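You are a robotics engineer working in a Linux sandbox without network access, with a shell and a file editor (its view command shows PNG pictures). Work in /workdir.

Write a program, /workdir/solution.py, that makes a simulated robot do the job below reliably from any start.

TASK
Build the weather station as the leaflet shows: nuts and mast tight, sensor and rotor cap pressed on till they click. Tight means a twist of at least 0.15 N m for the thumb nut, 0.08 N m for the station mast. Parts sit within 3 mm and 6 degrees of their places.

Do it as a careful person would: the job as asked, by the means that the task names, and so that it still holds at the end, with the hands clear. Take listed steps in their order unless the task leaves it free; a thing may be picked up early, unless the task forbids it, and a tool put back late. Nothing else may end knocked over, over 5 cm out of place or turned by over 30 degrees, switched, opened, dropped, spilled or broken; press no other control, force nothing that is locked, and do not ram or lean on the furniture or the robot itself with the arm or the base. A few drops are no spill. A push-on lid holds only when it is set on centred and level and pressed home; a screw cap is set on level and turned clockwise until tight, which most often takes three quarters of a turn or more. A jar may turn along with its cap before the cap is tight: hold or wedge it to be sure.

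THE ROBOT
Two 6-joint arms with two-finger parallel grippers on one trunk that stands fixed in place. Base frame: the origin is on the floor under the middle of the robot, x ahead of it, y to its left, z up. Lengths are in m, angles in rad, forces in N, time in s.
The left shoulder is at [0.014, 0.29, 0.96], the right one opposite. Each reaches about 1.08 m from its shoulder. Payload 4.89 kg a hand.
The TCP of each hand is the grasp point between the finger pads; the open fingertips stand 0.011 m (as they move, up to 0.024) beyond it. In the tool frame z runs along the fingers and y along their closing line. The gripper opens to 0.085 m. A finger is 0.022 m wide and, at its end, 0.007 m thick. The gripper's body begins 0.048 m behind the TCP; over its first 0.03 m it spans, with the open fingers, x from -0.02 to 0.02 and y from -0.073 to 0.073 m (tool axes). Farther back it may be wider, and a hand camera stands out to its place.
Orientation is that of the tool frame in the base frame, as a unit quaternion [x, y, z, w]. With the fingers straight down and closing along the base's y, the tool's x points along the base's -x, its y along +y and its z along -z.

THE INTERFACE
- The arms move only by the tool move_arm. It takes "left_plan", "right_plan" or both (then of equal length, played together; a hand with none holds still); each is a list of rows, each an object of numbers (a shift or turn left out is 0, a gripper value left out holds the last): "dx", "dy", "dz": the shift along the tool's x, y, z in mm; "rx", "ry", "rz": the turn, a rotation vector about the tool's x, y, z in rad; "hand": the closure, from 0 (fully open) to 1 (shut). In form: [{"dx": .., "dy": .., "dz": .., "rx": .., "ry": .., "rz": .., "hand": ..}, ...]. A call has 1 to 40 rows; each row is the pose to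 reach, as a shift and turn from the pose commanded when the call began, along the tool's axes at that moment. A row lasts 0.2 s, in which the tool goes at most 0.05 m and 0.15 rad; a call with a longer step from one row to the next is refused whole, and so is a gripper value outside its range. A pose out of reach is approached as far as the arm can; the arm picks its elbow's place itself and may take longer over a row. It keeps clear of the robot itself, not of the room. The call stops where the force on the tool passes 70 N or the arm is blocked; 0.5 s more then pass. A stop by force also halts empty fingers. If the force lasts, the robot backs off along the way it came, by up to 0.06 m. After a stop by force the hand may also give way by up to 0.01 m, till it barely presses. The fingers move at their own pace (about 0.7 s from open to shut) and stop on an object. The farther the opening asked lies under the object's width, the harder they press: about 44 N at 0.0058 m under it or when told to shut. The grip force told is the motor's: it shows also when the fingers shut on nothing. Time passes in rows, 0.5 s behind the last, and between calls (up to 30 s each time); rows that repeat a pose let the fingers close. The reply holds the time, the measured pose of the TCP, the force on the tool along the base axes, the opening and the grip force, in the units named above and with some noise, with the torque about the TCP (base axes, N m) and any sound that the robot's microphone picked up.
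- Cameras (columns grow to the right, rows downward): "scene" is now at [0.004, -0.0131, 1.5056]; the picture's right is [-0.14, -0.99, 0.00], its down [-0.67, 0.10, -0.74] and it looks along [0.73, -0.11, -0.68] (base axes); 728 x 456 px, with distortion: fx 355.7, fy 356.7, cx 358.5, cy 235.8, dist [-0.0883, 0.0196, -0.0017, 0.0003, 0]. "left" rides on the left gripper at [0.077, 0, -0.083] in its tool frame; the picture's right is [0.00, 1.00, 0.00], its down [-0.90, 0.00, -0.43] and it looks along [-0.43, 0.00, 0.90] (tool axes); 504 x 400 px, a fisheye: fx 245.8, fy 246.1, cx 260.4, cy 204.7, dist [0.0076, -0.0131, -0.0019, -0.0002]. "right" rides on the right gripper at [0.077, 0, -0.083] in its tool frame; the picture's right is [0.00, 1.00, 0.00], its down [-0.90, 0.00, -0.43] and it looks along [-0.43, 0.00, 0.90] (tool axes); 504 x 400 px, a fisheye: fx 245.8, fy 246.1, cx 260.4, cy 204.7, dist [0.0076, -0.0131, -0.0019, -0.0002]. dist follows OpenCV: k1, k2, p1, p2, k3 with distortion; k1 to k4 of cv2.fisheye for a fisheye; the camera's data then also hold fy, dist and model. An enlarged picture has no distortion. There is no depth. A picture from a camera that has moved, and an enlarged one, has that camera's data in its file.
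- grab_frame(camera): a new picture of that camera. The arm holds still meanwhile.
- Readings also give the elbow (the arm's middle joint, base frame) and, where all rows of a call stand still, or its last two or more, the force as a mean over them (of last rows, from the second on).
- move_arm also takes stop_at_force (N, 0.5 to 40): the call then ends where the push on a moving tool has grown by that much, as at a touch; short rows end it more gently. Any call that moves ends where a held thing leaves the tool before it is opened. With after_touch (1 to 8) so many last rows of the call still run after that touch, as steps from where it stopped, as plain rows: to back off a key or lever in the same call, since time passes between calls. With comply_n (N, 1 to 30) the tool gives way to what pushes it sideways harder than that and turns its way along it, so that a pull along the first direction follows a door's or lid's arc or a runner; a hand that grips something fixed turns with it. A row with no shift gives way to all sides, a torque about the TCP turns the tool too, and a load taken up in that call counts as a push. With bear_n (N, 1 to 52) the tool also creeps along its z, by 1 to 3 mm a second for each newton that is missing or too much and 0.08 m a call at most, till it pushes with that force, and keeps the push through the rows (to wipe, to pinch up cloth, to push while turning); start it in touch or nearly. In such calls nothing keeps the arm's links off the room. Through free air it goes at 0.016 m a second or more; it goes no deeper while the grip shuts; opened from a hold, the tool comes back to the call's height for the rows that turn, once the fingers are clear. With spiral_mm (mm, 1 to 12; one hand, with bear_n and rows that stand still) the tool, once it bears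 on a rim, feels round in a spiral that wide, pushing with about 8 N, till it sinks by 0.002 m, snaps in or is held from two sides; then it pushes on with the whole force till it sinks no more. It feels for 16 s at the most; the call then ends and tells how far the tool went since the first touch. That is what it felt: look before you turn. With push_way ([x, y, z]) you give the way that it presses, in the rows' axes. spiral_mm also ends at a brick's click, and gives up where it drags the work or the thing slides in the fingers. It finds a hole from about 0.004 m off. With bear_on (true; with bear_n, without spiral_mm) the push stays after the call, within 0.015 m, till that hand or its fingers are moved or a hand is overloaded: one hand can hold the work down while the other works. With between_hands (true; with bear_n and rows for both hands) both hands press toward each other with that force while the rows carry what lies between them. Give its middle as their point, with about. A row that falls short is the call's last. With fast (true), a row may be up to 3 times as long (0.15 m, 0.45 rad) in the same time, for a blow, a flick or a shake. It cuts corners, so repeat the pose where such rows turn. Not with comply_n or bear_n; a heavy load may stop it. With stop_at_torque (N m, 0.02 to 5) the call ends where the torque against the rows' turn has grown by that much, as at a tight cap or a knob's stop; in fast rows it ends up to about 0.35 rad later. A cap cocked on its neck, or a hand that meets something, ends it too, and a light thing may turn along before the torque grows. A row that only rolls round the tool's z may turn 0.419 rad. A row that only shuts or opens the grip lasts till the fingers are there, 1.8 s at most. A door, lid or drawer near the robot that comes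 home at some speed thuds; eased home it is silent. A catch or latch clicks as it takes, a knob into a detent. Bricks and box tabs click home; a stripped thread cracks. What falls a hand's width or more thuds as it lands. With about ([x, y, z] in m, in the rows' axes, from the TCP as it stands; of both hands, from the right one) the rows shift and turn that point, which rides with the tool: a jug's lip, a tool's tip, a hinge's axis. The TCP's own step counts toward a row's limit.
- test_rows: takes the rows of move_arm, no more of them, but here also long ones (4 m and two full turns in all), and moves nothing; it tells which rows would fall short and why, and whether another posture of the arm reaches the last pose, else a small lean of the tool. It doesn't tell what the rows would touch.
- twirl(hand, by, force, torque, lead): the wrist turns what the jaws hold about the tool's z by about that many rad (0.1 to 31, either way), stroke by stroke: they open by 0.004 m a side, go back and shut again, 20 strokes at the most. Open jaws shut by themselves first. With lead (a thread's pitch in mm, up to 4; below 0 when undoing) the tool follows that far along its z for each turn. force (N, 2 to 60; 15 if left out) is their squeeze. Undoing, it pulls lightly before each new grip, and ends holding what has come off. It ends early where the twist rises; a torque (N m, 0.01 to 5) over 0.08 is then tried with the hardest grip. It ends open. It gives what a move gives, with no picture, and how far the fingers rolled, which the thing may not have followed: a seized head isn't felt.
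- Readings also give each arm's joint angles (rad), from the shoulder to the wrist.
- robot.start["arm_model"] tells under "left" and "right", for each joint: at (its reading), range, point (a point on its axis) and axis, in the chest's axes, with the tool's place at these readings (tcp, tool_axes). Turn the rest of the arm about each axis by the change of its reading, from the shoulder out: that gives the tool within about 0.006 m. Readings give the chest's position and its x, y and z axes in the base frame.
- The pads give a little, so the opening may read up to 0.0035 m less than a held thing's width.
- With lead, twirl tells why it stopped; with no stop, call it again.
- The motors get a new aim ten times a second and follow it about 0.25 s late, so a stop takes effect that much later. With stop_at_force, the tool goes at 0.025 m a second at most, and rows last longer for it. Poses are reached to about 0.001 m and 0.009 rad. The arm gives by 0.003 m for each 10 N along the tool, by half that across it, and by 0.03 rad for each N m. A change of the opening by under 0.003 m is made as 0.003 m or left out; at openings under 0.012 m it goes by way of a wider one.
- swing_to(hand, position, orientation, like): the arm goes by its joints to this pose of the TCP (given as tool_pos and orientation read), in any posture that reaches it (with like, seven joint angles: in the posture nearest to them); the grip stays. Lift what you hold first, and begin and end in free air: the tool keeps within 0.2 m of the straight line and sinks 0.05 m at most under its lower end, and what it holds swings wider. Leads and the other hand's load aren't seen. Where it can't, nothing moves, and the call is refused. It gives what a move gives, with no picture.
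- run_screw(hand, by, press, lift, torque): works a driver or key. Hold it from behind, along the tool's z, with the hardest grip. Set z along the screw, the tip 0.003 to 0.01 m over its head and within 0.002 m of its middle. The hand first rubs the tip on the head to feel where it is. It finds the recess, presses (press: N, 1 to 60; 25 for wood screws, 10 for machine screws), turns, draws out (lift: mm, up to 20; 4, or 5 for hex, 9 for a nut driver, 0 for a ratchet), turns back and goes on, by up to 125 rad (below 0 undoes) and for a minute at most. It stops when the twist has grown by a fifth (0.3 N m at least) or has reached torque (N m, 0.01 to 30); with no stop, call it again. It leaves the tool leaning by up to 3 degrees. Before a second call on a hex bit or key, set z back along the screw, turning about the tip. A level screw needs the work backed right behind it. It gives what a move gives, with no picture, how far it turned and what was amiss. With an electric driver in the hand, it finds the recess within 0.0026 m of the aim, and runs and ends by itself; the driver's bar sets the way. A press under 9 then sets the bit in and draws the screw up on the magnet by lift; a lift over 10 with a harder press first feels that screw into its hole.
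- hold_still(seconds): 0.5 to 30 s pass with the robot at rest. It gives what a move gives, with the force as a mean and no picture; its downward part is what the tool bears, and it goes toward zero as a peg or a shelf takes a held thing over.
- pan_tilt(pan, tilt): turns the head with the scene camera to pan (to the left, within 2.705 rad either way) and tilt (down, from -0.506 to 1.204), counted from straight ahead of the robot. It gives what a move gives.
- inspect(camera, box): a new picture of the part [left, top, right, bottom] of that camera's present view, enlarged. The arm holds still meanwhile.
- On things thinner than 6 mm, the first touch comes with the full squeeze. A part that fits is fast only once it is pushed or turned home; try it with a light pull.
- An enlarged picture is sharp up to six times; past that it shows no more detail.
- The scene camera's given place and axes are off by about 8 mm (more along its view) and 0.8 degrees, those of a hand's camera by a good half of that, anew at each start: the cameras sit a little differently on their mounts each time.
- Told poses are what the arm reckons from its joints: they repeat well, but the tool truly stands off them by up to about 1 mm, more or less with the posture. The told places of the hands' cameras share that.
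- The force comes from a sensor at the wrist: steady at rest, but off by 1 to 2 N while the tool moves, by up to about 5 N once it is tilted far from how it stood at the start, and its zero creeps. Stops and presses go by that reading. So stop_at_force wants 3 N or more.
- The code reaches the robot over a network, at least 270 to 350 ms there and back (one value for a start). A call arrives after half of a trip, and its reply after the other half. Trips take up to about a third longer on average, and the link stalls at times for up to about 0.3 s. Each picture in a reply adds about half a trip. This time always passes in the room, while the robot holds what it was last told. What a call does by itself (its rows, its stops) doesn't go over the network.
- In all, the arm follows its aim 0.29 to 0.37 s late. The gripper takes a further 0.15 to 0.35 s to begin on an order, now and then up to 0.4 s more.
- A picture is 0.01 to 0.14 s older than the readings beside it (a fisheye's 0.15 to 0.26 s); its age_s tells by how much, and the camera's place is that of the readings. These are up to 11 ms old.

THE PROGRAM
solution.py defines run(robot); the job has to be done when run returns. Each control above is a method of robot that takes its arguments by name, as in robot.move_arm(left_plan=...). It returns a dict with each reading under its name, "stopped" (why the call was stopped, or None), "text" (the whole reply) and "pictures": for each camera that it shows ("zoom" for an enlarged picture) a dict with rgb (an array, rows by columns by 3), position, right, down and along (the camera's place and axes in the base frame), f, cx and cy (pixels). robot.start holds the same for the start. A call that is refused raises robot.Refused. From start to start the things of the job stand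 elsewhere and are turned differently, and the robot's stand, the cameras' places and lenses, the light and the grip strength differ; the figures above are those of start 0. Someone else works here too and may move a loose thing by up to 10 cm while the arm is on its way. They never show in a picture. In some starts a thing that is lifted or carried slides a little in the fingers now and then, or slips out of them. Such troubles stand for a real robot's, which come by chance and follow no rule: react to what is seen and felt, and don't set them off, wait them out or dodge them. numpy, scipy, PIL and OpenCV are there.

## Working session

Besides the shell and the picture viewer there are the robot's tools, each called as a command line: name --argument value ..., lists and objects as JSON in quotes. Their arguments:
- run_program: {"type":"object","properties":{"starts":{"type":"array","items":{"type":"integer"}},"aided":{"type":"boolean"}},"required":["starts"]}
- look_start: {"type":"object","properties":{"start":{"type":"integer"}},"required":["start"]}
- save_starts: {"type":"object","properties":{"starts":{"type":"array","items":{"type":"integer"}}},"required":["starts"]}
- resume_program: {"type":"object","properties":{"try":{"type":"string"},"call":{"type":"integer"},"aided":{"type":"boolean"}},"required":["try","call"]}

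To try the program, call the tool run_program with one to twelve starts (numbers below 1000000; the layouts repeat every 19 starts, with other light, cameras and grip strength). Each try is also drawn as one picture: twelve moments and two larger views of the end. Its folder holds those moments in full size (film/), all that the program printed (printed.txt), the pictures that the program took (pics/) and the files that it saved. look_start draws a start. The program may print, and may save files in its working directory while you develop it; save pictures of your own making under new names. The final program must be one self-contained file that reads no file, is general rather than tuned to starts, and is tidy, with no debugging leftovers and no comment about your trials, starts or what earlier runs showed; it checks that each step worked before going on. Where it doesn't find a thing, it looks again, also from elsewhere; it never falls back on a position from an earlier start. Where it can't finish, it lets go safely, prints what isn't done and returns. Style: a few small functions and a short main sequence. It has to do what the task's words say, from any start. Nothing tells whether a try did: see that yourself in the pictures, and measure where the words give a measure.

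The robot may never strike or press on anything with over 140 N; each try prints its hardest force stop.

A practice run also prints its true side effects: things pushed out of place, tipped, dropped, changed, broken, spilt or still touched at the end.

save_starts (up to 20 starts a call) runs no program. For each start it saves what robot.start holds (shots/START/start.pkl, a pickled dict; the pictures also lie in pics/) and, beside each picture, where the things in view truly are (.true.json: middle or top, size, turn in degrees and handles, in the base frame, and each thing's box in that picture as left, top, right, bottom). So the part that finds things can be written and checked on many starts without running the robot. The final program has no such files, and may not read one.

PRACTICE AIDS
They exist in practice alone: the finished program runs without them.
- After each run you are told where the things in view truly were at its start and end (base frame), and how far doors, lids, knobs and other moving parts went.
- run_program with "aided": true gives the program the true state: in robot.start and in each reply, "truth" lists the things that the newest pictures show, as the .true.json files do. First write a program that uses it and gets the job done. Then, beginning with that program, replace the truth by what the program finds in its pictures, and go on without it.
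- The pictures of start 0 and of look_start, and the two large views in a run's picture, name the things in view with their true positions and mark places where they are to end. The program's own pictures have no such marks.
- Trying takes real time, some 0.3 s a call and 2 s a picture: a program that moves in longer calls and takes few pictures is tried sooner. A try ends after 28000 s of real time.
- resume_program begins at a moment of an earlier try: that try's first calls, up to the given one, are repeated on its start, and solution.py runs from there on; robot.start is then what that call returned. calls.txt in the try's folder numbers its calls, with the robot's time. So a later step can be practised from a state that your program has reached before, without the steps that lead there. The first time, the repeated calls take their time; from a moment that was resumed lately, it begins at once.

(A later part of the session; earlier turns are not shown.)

View /workdir/tmp/a.png

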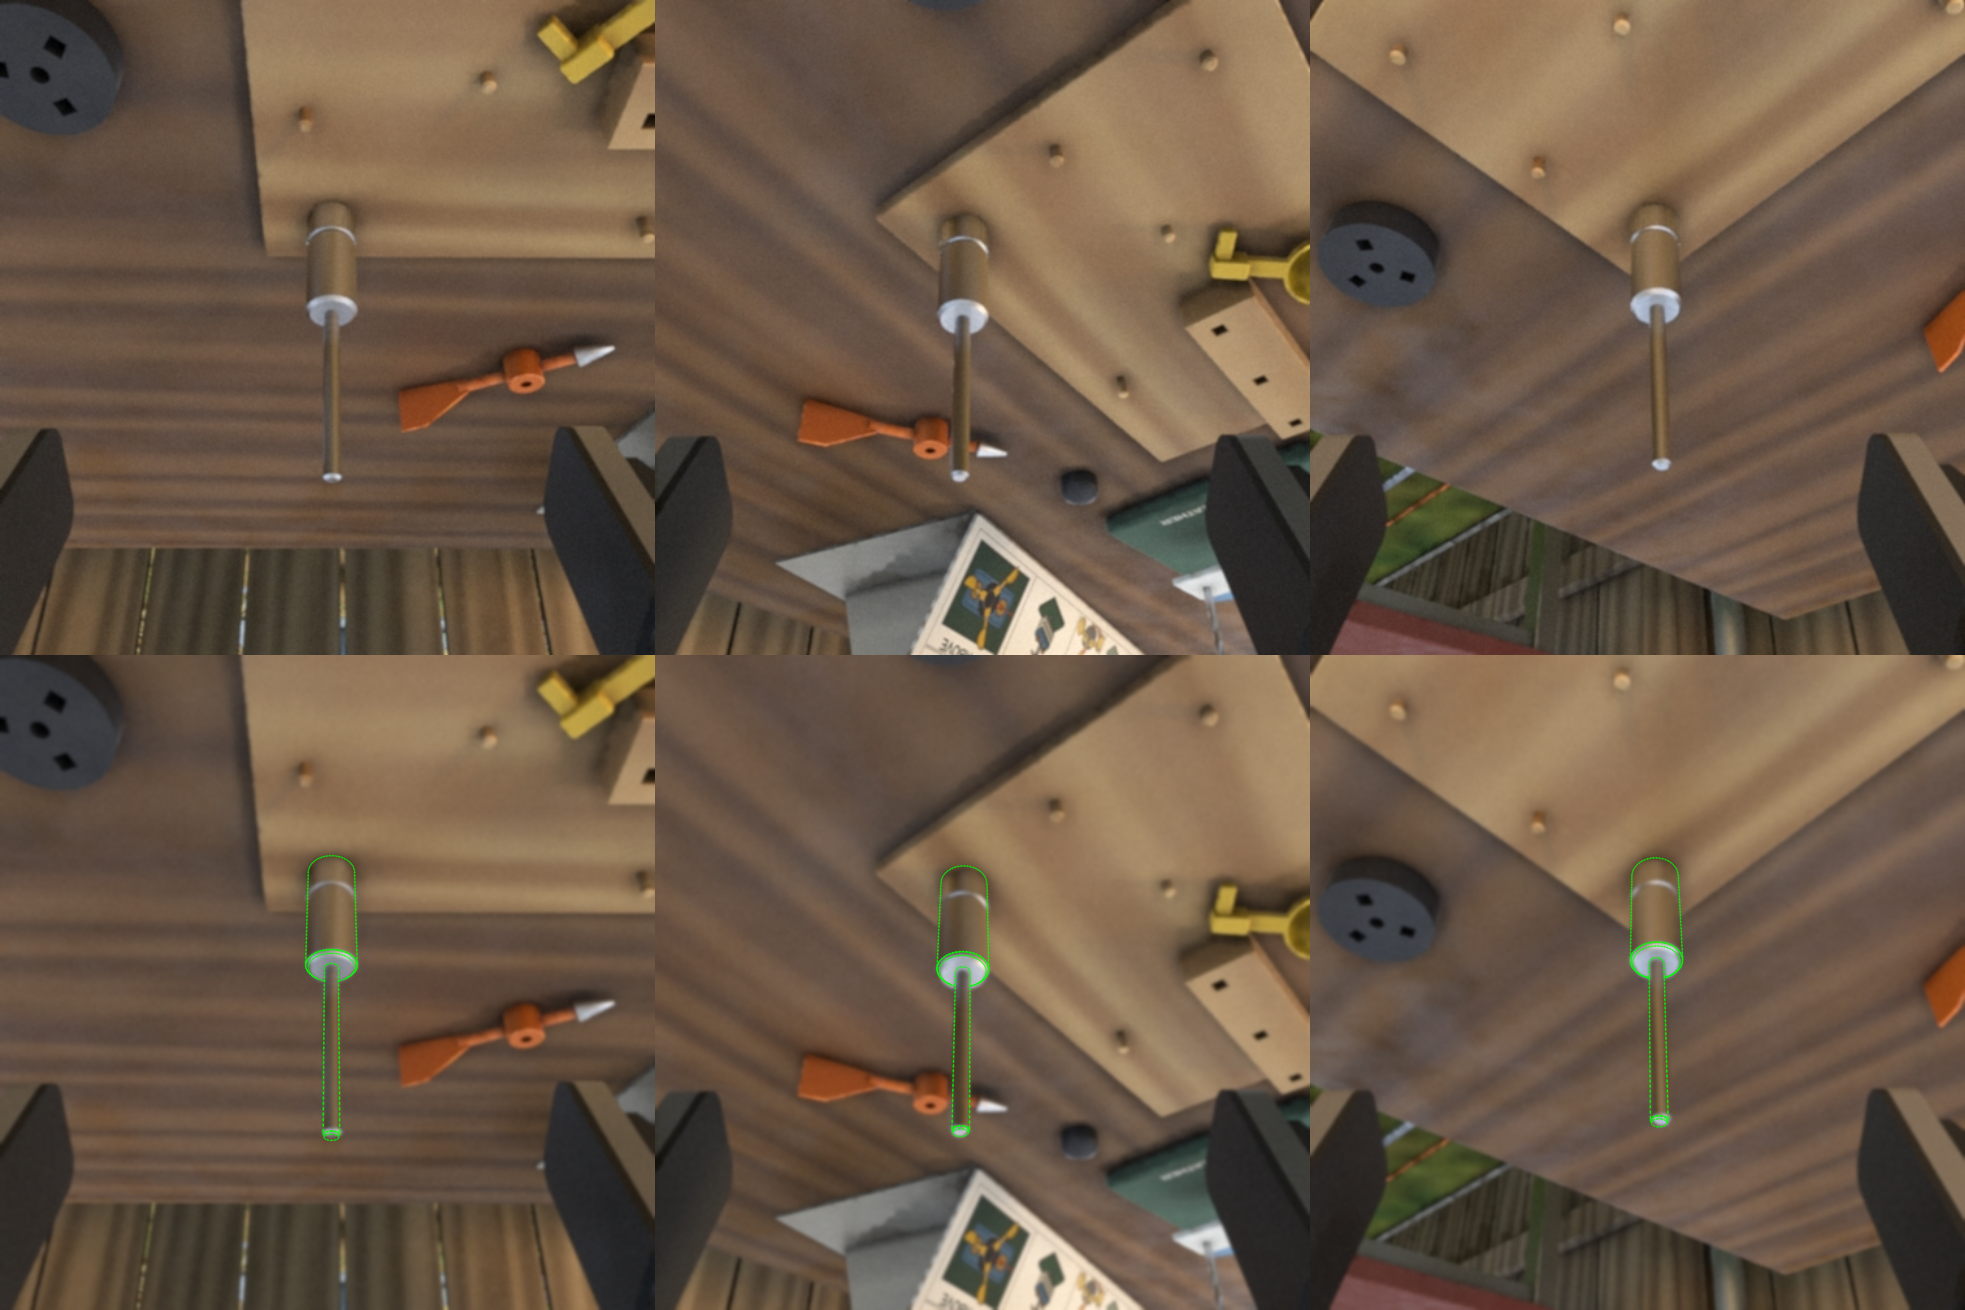

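```bash
cd /workdir && ls && ls src runs tmp && cat src/a_geometry.py src/b_shapes.py
```

```text
calib0.py
col.py
core0.py
data.py
eng.py
exp.py
explib.py
g.py
lib.py
models.py
mont.py
orth2.py
ortho.py
pics
runs
sf2.py
shapefit.py
shots
solution.py
src
start0
t1.py
t10.py
t2.py
t3.py
t4.py
t5.py
t6.py
t7.py
t8.py
t9.py
tmp
runs:
002_start0
003_start0
004_start1
004_start2
004_start3
004_start4
004_start5
004_start6
004_start7
004_start8
004_start9
005_start0
005_start10
005_start11
005_start12
005_start13
005_start14
005_start15
005_start16
005_start17
005_start18
006_start0
007_start0
008_start0
009_start0
010_start19
010_start38
011_start19
012_start19
013_start19
014_start19
015_start19
016_start21
017_start20
017_start22
017_start23
017_start24
017_start25
017_start26
017_start27
017_start28
017_start29
017_start30
017_start31
017_start32
018_start33
018_start34
018_start35
018_start36
018_start37
018_start57

src:
a_geometry.py
b_shapes.py
c_vision.py
d_find.py

tmp:
E0.npy
a.png
b.png
c.png
cal.pkl
fix.pkl
good.pkl
m0.png
m1.png
m10.png
m11.png
m12.png
m13.png
m14.png
m15.png
m16.png
m17.png
m18.png
m2.png
m3.png
m4.png
m5.png
m6.png
m7.png
m8.png
m9.png
pix.pkl
s0.png
s1.png
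things.pkl
"""Builds the weather station with two arms, guided by the hand cameras and by touch.

Lengths are in mm, angles in rad; a pose is a 4x4 matrix. Every thing is a model of convex
solids, which serves to find it in pictures and to keep the hands clear of it.
"""
import itertools

import cv2
import numpy as np
from numpy import pi
from numpy.linalg import inv, norm
from scipy.spatial import ConvexHull
from scipy.spatial.transform import Rotation

# ---------------------------------------------------------------- geometry

UP = np.array([0., 0., 1.])
TABLE = 740.


def unit(v):
    return v / (norm(v, axis=-1, keepdims=True) + 1e-12)


def pose(shift=(0, 0, 0), turn=(0, 0, 0)):
    """A pose, or an array of poses, from shifts and rotation vectors."""
    shift, turn = np.broadcast_arrays(np.asarray(shift, float), np.asarray(turn, float))
    T = np.zeros(shift.shape[:-1] + (4, 4))
    R = Rotation.from_rotvec(turn.reshape(-1, 3).copy()).as_matrix()
    T[..., :3, :3], T[..., :3, 3], T[..., 3, 3] = R.reshape(shift.shape + (3,)), shift, 1
    return T


def spin(angle):
    return pose(turn=np.multiply.outer(angle, UP))


def lifted(T, height):
    return pose(np.multiply.outer(height, UP)) @ T


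def turn_of(T):
    return Rotation.from_matrix(T[..., :3, :3].copy()).as_rotvec()


def carried(T, points):
    return points @ np.swapaxes(T[..., :3, :3], -1, -2) + T[..., None, :3, 3]


def point(T, p):
    return T[..., :3, :3] @ np.asarray(p, float) + T[..., :3, 3]


def down(place=(0, 0, 0), yaw=0., tilt=0.):
    """The tool pointing down; a tilt about the closing line leans it to its camera's side."""
    return pose(place) @ spin(yaw) @ pose(turn=np.multiply.outer(pi - tilt, (0, 1, 0)))


def between(A, B, step=40., angle=0.13):
    """Poses on the straight way from A to B, without A."""
    D = inv(A) @ B
    shift, turn = D[:3, 3], turn_of(D)
    count = int(max(norm(shift) / step, norm(turn) / angle)) + 1
    share = np.arange(1, count + 1)[:, None] / count
    return A @ pose(shift * share, turn * share)


# ---------------------------------------------------------------- the things' models

def ring(r, z, x=0., y=0., n=24):
    a = (np.arange(n) + .5) * 2 * pi / n
    return np.c_[x + r * np.cos(a), y + r * np.sin(a), np.full(n, z)]


def lathe(*profile, **place):
    return np.vstack([ring(r, z, **place) for r, z in profile])


def rod(r, bottom, top, x=0., y=0.):
    return lathe((r, bottom), (r, top), x=x, y=y, n=12)


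def dome(r, height, z):
    return [(r * np.cos(a), z + height * np.sin(a)) for a in np.linspace(0, 1.4, 6)]


def box(xs, ys, zs):
    return np.array(list(itertools.product(xs, ys, zs)), float)


def slab(length, width, r, z):
    corners = ring(r, z, n=16)
    return corners + np.sign(corners) * [length / 2 - r, width / 2 - r, 0]


def bore(r, bottom, top, **place):
    """Both rims of a hole that goes through."""
    return [ring(r, top, n=16, **place), ring(r, bottom, n=16, **place)[::-1]]


class Shape:
    """Convex solids, each with its colour, and lines on their faces such as the rims of holes."""

    def __init__(self, solids, lines=(), step=1.5):
        self.colours, self.solids = zip(*solids)
        self.corners = np.vstack(self.solids)
        self.middle = (self.corners.min(0) + self.corners.max(0)) / 2
        self.radius = norm(self.corners - self.middle, axis=1).max()
        self.planes, edges = [], []
        for V in self.solids:
            hull = ConvexHull(V)
            N = hull.equations[:, :3]
            self.planes.append(np.unique(hull.equations.round(4), axis=0))
            edges += [(V[face[j - 1]], V[face[j - 2]], N[f], N[g])
                      for f, face in enumerate(hull.simplices)
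                      for j, g in enumerate(hull.neighbors[f]) if g > f and N[f] @ N[g] < .9999]
        for L in lines:
            normal = unit(np.cross(L[1] - L[0], L[2] - L[1]))
            edges += [(a, b, normal, 0 * normal) for a, b in zip(L, np.roll(L, 1, 0))]
        A, B, N1, N2 = map(np.array, zip(*edges))
        length = norm(B - A, axis=1)
        count = np.ceil(length / step).astype(int)
        i = np.repeat(np.arange(len(count)), count)
        share = np.concatenate([(np.arange(n) + .5) / n for n in count])
        self.points = A[i] + (B - A)[i] * share[:, None]
        self.spans, self.faces = ((B - A) / count[:, None])[i], (N1[i], N2[i])
        self.sharp = (N1 * N2).sum(1)[i] < .8

    def entry(self, eye, points):
        """At what share of the way from the eye to each point a solid is met; inf for none."""
        first = np.full(len(points), np.inf)
        for Q in self.planes:
            start = Q[:, :3] @ eye + Q[:, 3] + .05
            rate = (points - eye) @ Q[:, :3].T + 1e-9
            enter = np.where(rate < 0, -start / rate, 0).max(1)
            leave = np.where(rate > 0, -start / rate, np.inf).min(1)
            first = np.where(enter < leave, np.minimum(first, enter), first)
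        return first

    def outline(self, eye):
        """Which of the edge points show from the eye."""
        one, two = (((eye - self.points) * N).sum(1) > 0 for N in self.faces)
        i = np.flatnonzero((one != two) | (one & self.sharp))
        return i[self.entry(eye, self.points[i]) > 1]


def tube(colour, r, height, hole):
    profile = (r - .7, 0), (r, .7), (r, height - .7), (r - .7, height)
    return Shape([(colour, lathe(*profile))], bore(hole, 0, height))


def plate(colour, solids=(), lines=()):
    shell = np.vstack([slab(119.3, 53.9, 9, 0), slab(119.3, 53.9, 9, 8.5), slab(108, 43, 3, 14)])
    holes = [ring(3.2, 14, x, n=16) for x in (-ROD_X, ROD_X)]
    return Shape([(colour, shell), *solids], [*holes, *lines], 2.5)


def board(length, width, peg_top, pegs, blocks=(), lines=()):
    solids = [box((-length / 2, length / 2), (-width / 2, width / 2), (0, 8)), *blocks,
              *[rod(2.4, 8, peg_top, x, y) for x, y in pegs]]
    return Shape([('wood', V) for V in solids], lines, 3)


def cup_shape():
    """The origin is on the peg under the block; x runs to the bowl, which opens toward y."""
    def bowl(P):
        return P[:, [1, 2, 0]] * [1, -1, 1] + [43, 1.7, 4]
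    solids = [box((-2.8, 2.8), (-2.8, 2.8), (-13, 0)), box((-4, 11), (-5.5, 5.5), (0, 8)),
              box((11, 27.7), (-1.6, 1.6), (0, 8)), bowl(lathe(*dome(16, 16, 0)))]
    return Shape([('yellow', V) for V in solids], [bowl(ring(14.2, 0))])


def vane_shape():
    def level(P):
        return P[:, [2, 0, 1]] + [0, 0, 9]
    fin = np.array([(x, y, z) for y in (-1.1, 1.1) for x, z in
                    ((-32.6, 7), (-32.6, 11), (-61, 28), (-77.5, 28), (-77.5, 1.7), (-61, 1.7))])
    return Shape([('orange', fin), ('orange', level(rod(3.2, -36, 30))),
                  ('orange', lathe((9.9, 0), (9.9, 17.5))),
                  ('steel', level(lathe((5.4, 30), (1, 49.5), n=12)))], bore(3, 0, 17.5))


ROD_X, SOCKET_X = 37.6, 13.4
THIRDS = spin(np.arange(3) * 2 * pi / 3)
SHAPES = dict(
    foot=Shape([('green', box((-80, 80), (-60, 60), (0, 14))), ('green', lathe((20, 14), (20, 47))),
                ('white', box((-54, 54), (-21.15, 21.15), (47, 50))), ('steel', rod(2.7, 50, 58)),
                *[('steel', rod(2.8, 50, 125, x)) for x in (-ROD_X, ROD_X)]], step=3),
    sensor=Shape([('red', lathe((7, 0), (8, 1), (8, 11), (7, 12))),
                  ('red', lathe((7, 12), (8, 13), (8, 21.5), (6.5, 23))),
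                  ('wood', lathe((6.45, 23), (6.45, 33), (5.4, 34)))], [ring(3.2, 0)[::-1]]),
    spacer=tube('grey', 7.5, 16, 3.35),
    louvre=plate('white', lines=[ring(11.5, 14)]),
    roof=plate('blue', solids=[('steel', rod(3.1, 14, 26))]),
    nut=Shape([('yellow', rod(7, 0, 4)), ('yellow', lathe((13, 4), (13, 13.2), (12.2, 14)))],
              bore(3.4, 0, 14)),
    mast=Shape([('steel', lathe((10, 0), (10, 50.5))), ('white', lathe((10, 50.5), (9, 51.5))),
                ('steel', rod(2.8, 51.5, 120)), ('white', rod(2.5, 120, 121))], step=2),
    vane=vane_shape(),
    collar=tube('yellow', 8.9, 18, 3.25),
    hub=Shape([('grey', lathe((24.8, 0), (24.8, 15.6), n=48))],
              [*bore(3.2, 0, 15.6), *carried(THIRDS, ring(4.3, 15.6, SOCKET_X, n=4))]),
    cup=cup_shape(),
    cap=Shape([('grey', lathe((12.8, 0), *dome(12.8, 9, 9)))], [ring(3.2, 0)[::-1]]),
    peg_board=board(160, 136, 16, itertools.product((-54, 0, 54), (-48, 0, 48))),
    rotor_board=board(170, 260, 22, [(60, 35), (3, -108), (-11, -45), (-59, -106)],
                      [box((-26.5, 8), (-2, 124.5), (8, 23.5))],
                      [ring(4.3, 23.5, -3, y, n=4) for y in (10, 60, 110)]),
    leaflet=Shape([('white', np.array([(x, y, z) for y in (-210, 210)
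                                       for x, z in ((-85, 0), (85, 0), (69, 300))]))], step=8),
)

# The ways in which a thing can lie, and how many turns about its axis leave it the same.
UPRIGHT, FLIPPED, LYING = np.eye(4), pose(turn=(pi, 0, 0)), pose(turn=(0, pi / 2, 0))
ROLLED = pose(turn=(pi / 2, 0, 0))
RESTS = dict(
    sensor=[UPRIGHT, LYING, FLIPPED], spacer=[UPRIGHT, LYING], louvre=[UPRIGHT, FLIPPED],
    roof=[UPRIGHT, FLIPPED], nut=[UPRIGHT, LYING, FLIPPED], mast=[UPRIGHT, LYING],
    vane=[UPRIGHT, ROLLED, inv(ROLLED)], collar=[UPRIGHT, LYING], hub=[UPRIGHT, LYING, FLIPPED],
    cup=[pose(turn=(0, -.17, 0)) @ ROLLED, pose(turn=(0, .08, 0)) @ inv(ROLLED)],
    cap=[UPRIGHT, LYING, FLIPPED], foot=[UPRIGHT], peg_board=[UPRIGHT], rotor_board=[UPRIGHT],
    leaflet=[UPRIGHT])
ROUND = 24
TURNS = dict(sensor=ROUND, spacer=ROUND, nut=ROUND, mast=ROUND, collar=ROUND, cap=ROUND, hub=3,
             louvre=2, roof=2, foot=2, peg_board=2, leaflet=1, rotor_board=1, vane=1, cup=1)
FIXTURES = 'leaflet', 'rotor_board', 'peg_board'
```

```bash
cd /workdir && cat src/c_vision.py src/d_find.py
```

```text
# ---------------------------------------------------------------- seeing

# Logarithms of red/green, blue/green and green, each against the table top's colour.
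COLOURS = dict(
    table=[(.03, .04, -.1), (-.01, .1, -.26)], wood=[(-.03, -.15, .48), (-.05, -.21, -.03)],
    grass=[(-.27, -.5, -.23)], green=[(-.42, .08, .03), (-.31, .02, -.35)], blue=[(-.47, .38, .34)],
    white=[(-.21, .17, .81), (-.14, .06, .87)], red=[(.58, .01, -.29)],
    grey=[(-.22, .24, -.15), (-.2, .23, -.64), (-.14, .18, -1.22)],
    yellow=[(.03, -.55, .24), (.15, -1, -.4)], orange=[(.38, -.32, .19), (.6, -.78, -.41)])
MOUNT_SPREAD = np.array([3, 3, 8, .008, .008, .008])


class Thing:
    def __init__(self, kind, T):
        self.kind, self.shape, self.T = kind, SHAPES[kind], T

    @property
    def middle(self):
        return point(self.T, self.shape.middle)

    def entry(self, eye, points):
        back = inv(self.T)
        return self.shape.entry(point(back, eye), carried(back, points))


class Camera:
    """What is learnt of a hand's camera: how it truly sits, and how it renders the table."""

    def __init__(self):
        self.error, self.table = np.eye(4), None


class View:
    def __init__(self, picture, camera, fingers=()):
        self.camera, self.fingers, self.told = camera, list(fingers), np.eye(4)
        self.told[:3] = np.array([picture[k] for k in ('right', 'down', 'along', 'position')]).T
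        self.told[:3, 3] *= 1000
        self.f, self.centre = picture['f'], np.array([picture['cx'], picture['cy']])
        self.rgb = cv2.GaussianBlur(picture['rgb'].astype(np.float32), (0, 0), 1)
        self.size, self.soft = np.array(self.rgb.shape[1::-1]), np.sqrt(self.rgb + 8)
        if camera.table is None:
            camera.table = np.median(self.rgb[100:-100, 100:-100], (0, 1))

    @property
    def C(self):
        return self.told @ self.camera.error

    @property
    def eye(self):
        return self.C[:3, 3]

    def project(self, points):
        C = self.C
        local = (points - C[:3, 3]) @ C[:3, :3]
        return self.centre + self.f * local[..., :2] / np.maximum(local[..., 2:], 5)

    def ray(self, pixel):
        return unit(self.C[:3, :3] @ np.r_[(pixel - self.centre) / self.f, 1])

    def scale(self, place):
        """Pixels to the mm there."""
        return self.f / norm(place - self.eye)

    def holds(self, pixels, border=4):
        return ((pixels >= border) & (pixels < self.size - border)).all(-1)

    def colours(self):
        """For each colour a picture: 1 where it surely is, -1 where it surely is not."""
        log = np.log((self.rgb + 4) / (self.camera.table + 4)).transpose(2, 0, 1)
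        a, b, light = log[0] - log[1], log[2] - log[1], log[1]
        far = np.sqrt([np.min([(a - A) ** 2 + (b - B) ** 2 + .06 * (light - L) ** 2
                               for A, B, L in samples], 0) for samples in COLOURS.values()])
        best, second = np.partition(far, 1, axis=0)[:2]
        lead = np.clip((np.where(far == best, second, best) - far) / .07, -1, 1)
        found = dict(zip(COLOURS, lead))
        found['steel'] = np.maximum(found['white'], -.1)
        return found

    def paint(self, thing, corner=(0, 0), size=None):
        """A picture of the thing: its solids' numbers, counted from 1."""
        labels = np.zeros((self.size if size is None else size)[::-1], np.uint8)
        solids = [carried(thing.T, V) for V in thing.shape.solids]
        for k in np.argsort([V[:, 2].max() for V in solids]):
            hull = cv2.convexHull(np.int32((self.project(solids[k]) - corner) * 8))
            cv2.fillConvexPoly(labels, hull, int(k) + 1, shift=3)
        return labels

    def edges(self, thing, others):
        """The thing's edge points that show, with the piece of edge that each stands for."""
        eye = self.eye
        i = thing.shape.outline(point(inv(thing.T), eye))
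        i = i[self.holds(self.project(carried(thing.T, thing.shape.points[i])))]
        way = unit(thing.middle - eye)
        for other in self.fingers + [o for o in others if o is not thing]:
            if norm(np.cross(other.middle - eye, way)) < other.shape.radius + thing.shape.radius:
                i = i[other.entry(eye, carried(thing.T, thing.shape.points[i])) > .995]
        return thing.shape.points[i], thing.shape.spans[i]


def traced(view, T, points, spans):
    """Edge points in the picture: their pixels, the edge's direction there and its length."""
    pixels = view.project(carried(T, points))
    along = view.project(carried(T, points + spans)) - pixels
    return pixels, unit(along), norm(along, axis=-1)


def nearest_edges(view, pixels, along, reach):
    """Across each model edge: how far off the picture's edge lies, and how clear it is."""
    across = along[:, ::-1] * [1, -1]
    steps = np.arange(-reach - 2, reach + 3.)
    profile = 0
    for side in (-1.2, 0, 1.2):
        at = np.float32((pixels + side * along)[:, None] + across[:, None] * steps[:, None])
        profile += cv2.remap(view.soft, at, None, cv2.INTER_LINEAR, borderMode=cv2.BORDER_REPLICATE)
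    slope = norm(profile[:, 2:] - profile[:, :-2], axis=2) / 3
    before, mid, after = slope[:, :-2], slope[:, 1:-1], slope[:, 2:]
    merit = np.sqrt(np.minimum(mid, 1)) * np.exp(-(steps[2:-2] / reach) ** 2)
    merit *= (mid >= before) & (mid >= after) & (mid > .12)
    best = np.arange(len(mid)), merit.argmax(1)
    a, b, c = before[best], mid[best], after[best]
    offset = steps[2:-2][best[1]] + np.clip(.5 * (a - c) / (a - 2 * b + c - 1e-9), -.5, .5)
    return offset, np.clip(b / .5, 0, 1) * (merit[best] > 0)


def edge_terms(view, thing, guide, edges, reach):
    """For least squares: each edge point's miss, its weight, its place, and how a shift moves it.

    The picture's edges are sought near those of the guide.
    """
    pixels, along, length = traced(view, guide.T, *edges)
    miss, clear = nearest_edges(view, pixels, along, reach)
    weight = clear * length / (1 + (miss * 3 / reach) ** 2) * 60 / (length.sum() + 100)
    C, X, across = view.C, carried(thing.T, edges[0]), along[:, ::-1] * [1, -1]
    miss += ((pixels - view.project(X)) * across).sum(1)
    pull = np.c_[across * view.f, -(across * (pixels - view.centre)).sum(1)] @ C[:3, :3].T
    return miss, weight, X, pull / ((X - C[:3, 3]) @ C[:3, 2])[:, None]


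def twist_rows(frame, X, pull):
    return np.c_[pull @ frame[:3, :3], np.cross(X - frame[:3, 3], pull) @ frame[:3, :3]]


def twisted(frame, twist):
    return frame @ pose(twist[..., :3], twist[..., 3:]) @ inv(frame)


def agreement(thing, views, others):
    """The share of the thing's edges that the pictures bear out, and those edges' length."""
    found, total = 0, 1e-6
    for view in views:
        pixels, along, length = traced(view, thing.T, *view.edges(thing, others))
        if len(pixels):
            miss, clear = nearest_edges(view, pixels, along, 3)
            scale = view.scale(thing.middle)
            found += length @ (clear * np.exp(-(miss / (1 + .15 * scale)) ** 2)) / scale
            total += length.sum() / scale
    return found / total, total / len(views)


def merit(thing, views, others):
    """How much speaks for the thing being there, in mm of edge."""
    share, length = agreement(thing, views, others)
    return (share - .35) * length


def fit(thing, views, others, spread, frame=None, reaches=(5, 4, 3, 3), start=np.zeros(6),
        guides=None, camera=None):
    """Moves the thing onto the pictures' edges by a twist in the frame, and gives that twist.

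    The spread tells how large a twist is to be expected. With a camera, its place on the hand is
    corrected too.
    """
    frame = pose(thing.middle) if frame is None else frame
    spread = np.r_[spread, MOUNT_SPREAD * (1 if camera else 1e-6)]
    T, twist = thing.T, np.r_[start, np.zeros(6)]
    thing.T = twisted(frame, twist[:6]) @ T
    for k, reach in enumerate(reaches):
        leads = guides if guides and k == 0 else [thing] * len(views)
        if k in (0, 1, 4):
            shown = [view.edges(lead, others) for view, lead in zip(views, leads)]
        H, g = np.diag(spread ** -2), -twist / spread ** 2
        for view, lead, edges in zip(views, leads, shown):
            if len(edges[0]):
                miss, weight, X, pull = edge_terms(view, thing, lead, edges, reach)
                J = np.c_[twist_rows(frame, X, pull), -twist_rows(view.C, X, pull)]
                H, g = H + J.T @ (weight[:, None] * J), g + J.T @ (weight * miss)
        step = np.linalg.solve(H, g)
        twist = twist + step
        thing.T = twisted(frame, twist[:6]) @ T
        if camera:
            camera.error = camera.error @ pose(step[6:9], step[9:])
    return twist[:6]


# ---------------------------------------------------------------- finding things

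def resting(kind, rest, yaw, place):
    """A thing that lies in that way, with its middle over the place on which it stands."""
    thing = Thing(kind, spin(yaw) @ rest)
    lowest = carried(thing.T, thing.shape.corners)[:, 2].min()
    thing.T = pose(place - np.r_[thing.middle[:2], lowest]) @ thing.T
    return thing


def yaws(kind, rest):
    """The turns on the table that give the thing another outline."""
    if abs(rest[2, 2]) < .9:
        return np.arange(0, 2 * pi, pi / 12)
    return [0.] if TURNS[kind] > 2 else np.arange(0, 2 * pi / TURNS[kind], pi / 18)


def ground(view, pixel, things):
    """Where the sight through a pixel meets the table or something on it."""
    ray = view.ray(pixel)
    end = view.eye + ray * (TABLE - view.eye[2]) / min(ray[2], -.05)
    share = min([1] + [thing.entry(view.eye, end[None])[0] for thing in things])
    return view.eye + share * (end - view.eye)


def slide_to(thing, view, pixel):
    ray, middle = view.ray(pixel), thing.middle
    thing.T = pose(view.eye + ray * (middle[2] - view.eye[2]) / ray[2] - middle) @ thing.T


def colour_match(thing, view, colours, reach):
    """Slides the thing to where it covers the most of its colours. Gives that area, and its own."""
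    pixels = view.project(carried(thing.T, thing.shape.corners))
    low = np.int32(np.clip(pixels.min(0) - 1, -reach, view.size))
    size = np.int32(np.clip(pixels.max(0) + 2, 0, view.size + reach)) - low
    if size.min() < 2:
        return 0, 1
    labels, score = view.paint(thing, low, size), 0
    crop = np.float32([[1, 0, reach - low[0]], [0, 1, reach - low[1]]])
    for colour in set(thing.shape.colours):
        mask = np.float32([0] + [c == colour for c in thing.shape.colours])[labels]
        patch = cv2.warpAffine(colours[colour], crop, (size + 2 * reach).tolist(), flags=0)
        score += cv2.matchTemplate(patch, mask, cv2.TM_CCORR)
    shift = np.array(cv2.minMaxLoc(score)[3]) - reach
    slide_to(thing, view, view.project(thing.middle) + shift)
    area = view.scale(thing.middle) ** 2
    return score.max() / area, max(np.count_nonzero(labels), 1) / area


def explain(view, colours, thing, margin=2.):
    """Takes what the thing accounts for out of the colour pictures."""
    labels = view.paint(thing)
    if labels.any():
        width = 2 * int(margin * view.scale(thing.middle) + 1.5) + 1
        covered = cv2.dilate(labels, np.ones((width, width), np.uint8)) > 0
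        own = {*thing.shape.colours, 'steel'}
        for colour in colours if thing.kind in ('leaflet', 'finger', 'palm') else own:
            colours[colour][covered] = np.minimum(colours[colour][covered], 0) * (
                thing.kind in FIXTURES[1:])


def blobs(view, picture):
    """The patches of a colour, largest first: middle pixel, size, pixel count, wholly in view."""
    _, _, stats, middles = cv2.connectedComponentsWithStats(np.uint8(picture > .15))
    return [(middles[k], stats[k, 2:4].max(), stats[k, 4],
             view.holds(np.array([stats[k, :2], stats[k, :2] + stats[k, 2:4]]), 1).all())
            for k in 1 + np.argsort(-stats[1:, 4]) if stats[k, 4] > 25]


def guesses(kinds, view, colours, pixel, base, reach, count=4):
    """The likeliest ways for things of those kinds to lie at a pixel, judged by colour."""
    ranked = []
    for kind in kinds:
        for rest in RESTS[kind]:
            tried = []
            for yaw in yaws(kind, rest):
                thing = resting(kind, rest, yaw, base)
                slide_to(thing, view, pixel)
                tried.append((*colour_match(thing, view, colours, reach), thing))
            tried.sort(key=lambda guess: -guess[0])
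            other_way = [g for g in tried if (g[2].T[:3, :3] * tried[0][2].T[:3, :3]).sum() < 1]
            ranked += tried[:1] + other_way[:1]
    ranked.sort(key=lambda guess: -guess[0])
    return [g for g in ranked[:count] if g[0] > .75 * ranked[0][0] > 0]


# For each colour: the kinds that show it, with the least patch, in square mm, that each gives.
SIGNS = dict(
    green=dict(foot=6000), blue=dict(roof=2500), white=dict(louvre=2500), orange=dict(vane=150),
    red=dict(sensor=90), yellow=dict(cup=550, nut=200, collar=100),
    grey=dict(hub=600, cap=220, spacer=70), steel=dict(mast=30))


def identify(view, colours, scene, colour, blob):
    """The thing that a patch of colour is, if any."""
    pixel, size, count, whole = blob
    base = ground(view, pixel, scene.things)
    scale = view.scale(base)
    kinds = [kind for kind, least in SIGNS[colour].items()
             if count > least * scale ** 2 and size < 7 * SHAPES[kind].radius * scale]
    if not (whole and kinds and scene.inland(base) > 0):
        return None
    ranked = []
    for score, own, thing in guesses(kinds, view, colours, pixel, base, int(size * .4) + 6):
        colour_match(thing, view, colours, 8)
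        lean = 1e-3 if thing.kind == 'foot' else .04
        fit(thing, [view], scene.things, (3, 3, .5, lean, lean, .2), reaches=(6, 4, 3, 3))
        thing.edges, thing.fill = agreement(thing, [view], scene.things)[0], score / own
        thing.credit = thing.edges + .5 * thing.fill
        ranked.append((merit(thing, [view], scene.things) + 4 * np.sqrt(score)
                       + 12 * (thing.T[2, 2] > .9), thing))
    best = max(ranked, key=lambda pair: pair[0], default=(0, None))[1]
    return best if best and best.credit > .6 else None


def discover(view, scene, signs=SIGNS):
    """Adds the things that show in the picture and are not yet known."""
    colours = view.colours()
    for thing in scene.things + view.fingers:
        explain(view, colours, thing)
    for colour in signs:
        tried = []
        while new := [blob for blob in blobs(view, colours[colour]) if blob[1:3] not in tried]:
            tried.append(new[0][1:3])
            if thing := identify(view, colours, scene, colour, new[0]):
                scene.things.append(thing)
                explain(view, colours, thing)


def guide(thing, view, colours, others, reach=25.):
    """The thing as this one picture alone would place it."""
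    copy = Thing(thing.kind, thing.T)
    colour_match(copy, view, colours, int(reach * view.scale(copy.middle)))
    fit(copy, [view], others, (5, 5, 8, .02, .02, .05), reaches=(8, 6, 4, 3))
    return copy


class Scene:
    """The table top and the things on it, from pictures of all of it."""

    def __init__(self, views):
        self.plan = View(dict(rgb=np.zeros((260, 560, 3)), right=(0, -1, 0), down=(-1, 0, 0), f=1e4,
                              along=(0, 0, -1), position=(.9, -.15, 30.74), cx=280, cy=130), Camera())
        colours = self.flattened(views)
        top = cv2.morphologyEx(np.uint8(colours['grass'] < 0), cv2.MORPH_OPEN, np.ones((25, 25)))
        top = cv2.morphologyEx(top, cv2.MORPH_CLOSE, np.ones((15, 15)))
        self.depths = 3 * cv2.distanceTransform(np.pad(top[1:-1, 1:-1], 1), cv2.DIST_L2, 3)
        self.things = []
        for kind in FIXTURES:
            self.things.append(self.fixture(kind, colours, views))
            colours['wood'][self.plan.paint(self.things[-1]) > 0] = -1

    def flattened(self, views):
        """Colour pictures of the table as from far above, 3 mm to the pixel."""
        rows, columns = np.indices((260, 560))
        places = np.dstack([1290 - 3. * rows, 690 - 3. * columns, np.full(rows.shape, TABLE + 4)])
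        colours = {c: np.full(rows.shape, unseen, np.float32)
                   for c, unseen in dict(wood=-.5, white=0, grass=1).items()}
        nearest = np.inf
        for view in views:
            pixels, seen = np.float32(view.project(places)), view.colours()
            seen.update(wood=seen['wood'] + .5, white=seen['white'].clip(0) - seen['table'].clip(0))
            distance = np.where(view.holds(pixels), norm(places - view.eye, axis=2), np.inf)
            better, nearest = distance < nearest, np.minimum(distance, nearest)
            for c in colours:
                colours[c][better] = cv2.remap(seen[c], pixels, None, cv2.INTER_LINEAR)[better]
        return colours

    def fixture(self, kind, colours, views):
        """The leaflet, which faces the robot, or one of the boards that the parts came on."""
        rough = guesses([kind], self.plan, colours, self.plan.centre, TABLE * UP, 230)[0][2].T
        options = [Thing(kind, T) for T in rough @ spin(np.array([0, pi]))
                   if kind != 'leaflet' or T[0, 0] >= 0]
        for thing in options:
            fit(thing, views, self.things, (9, 9, .1, 1e-4, 1e-4, .1), reaches=(16, 12, 8, 6, 4, 3))
        return max(options, key=lambda thing: merit(thing, views, self.things))

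    def inland(self, places):
        """How far places lie inside the table's edge."""
        pixels = np.int32(self.plan.project(places).clip(0, self.plan.size - 1))
        return self.depths[pixels[..., 1], pixels[..., 0]]
```

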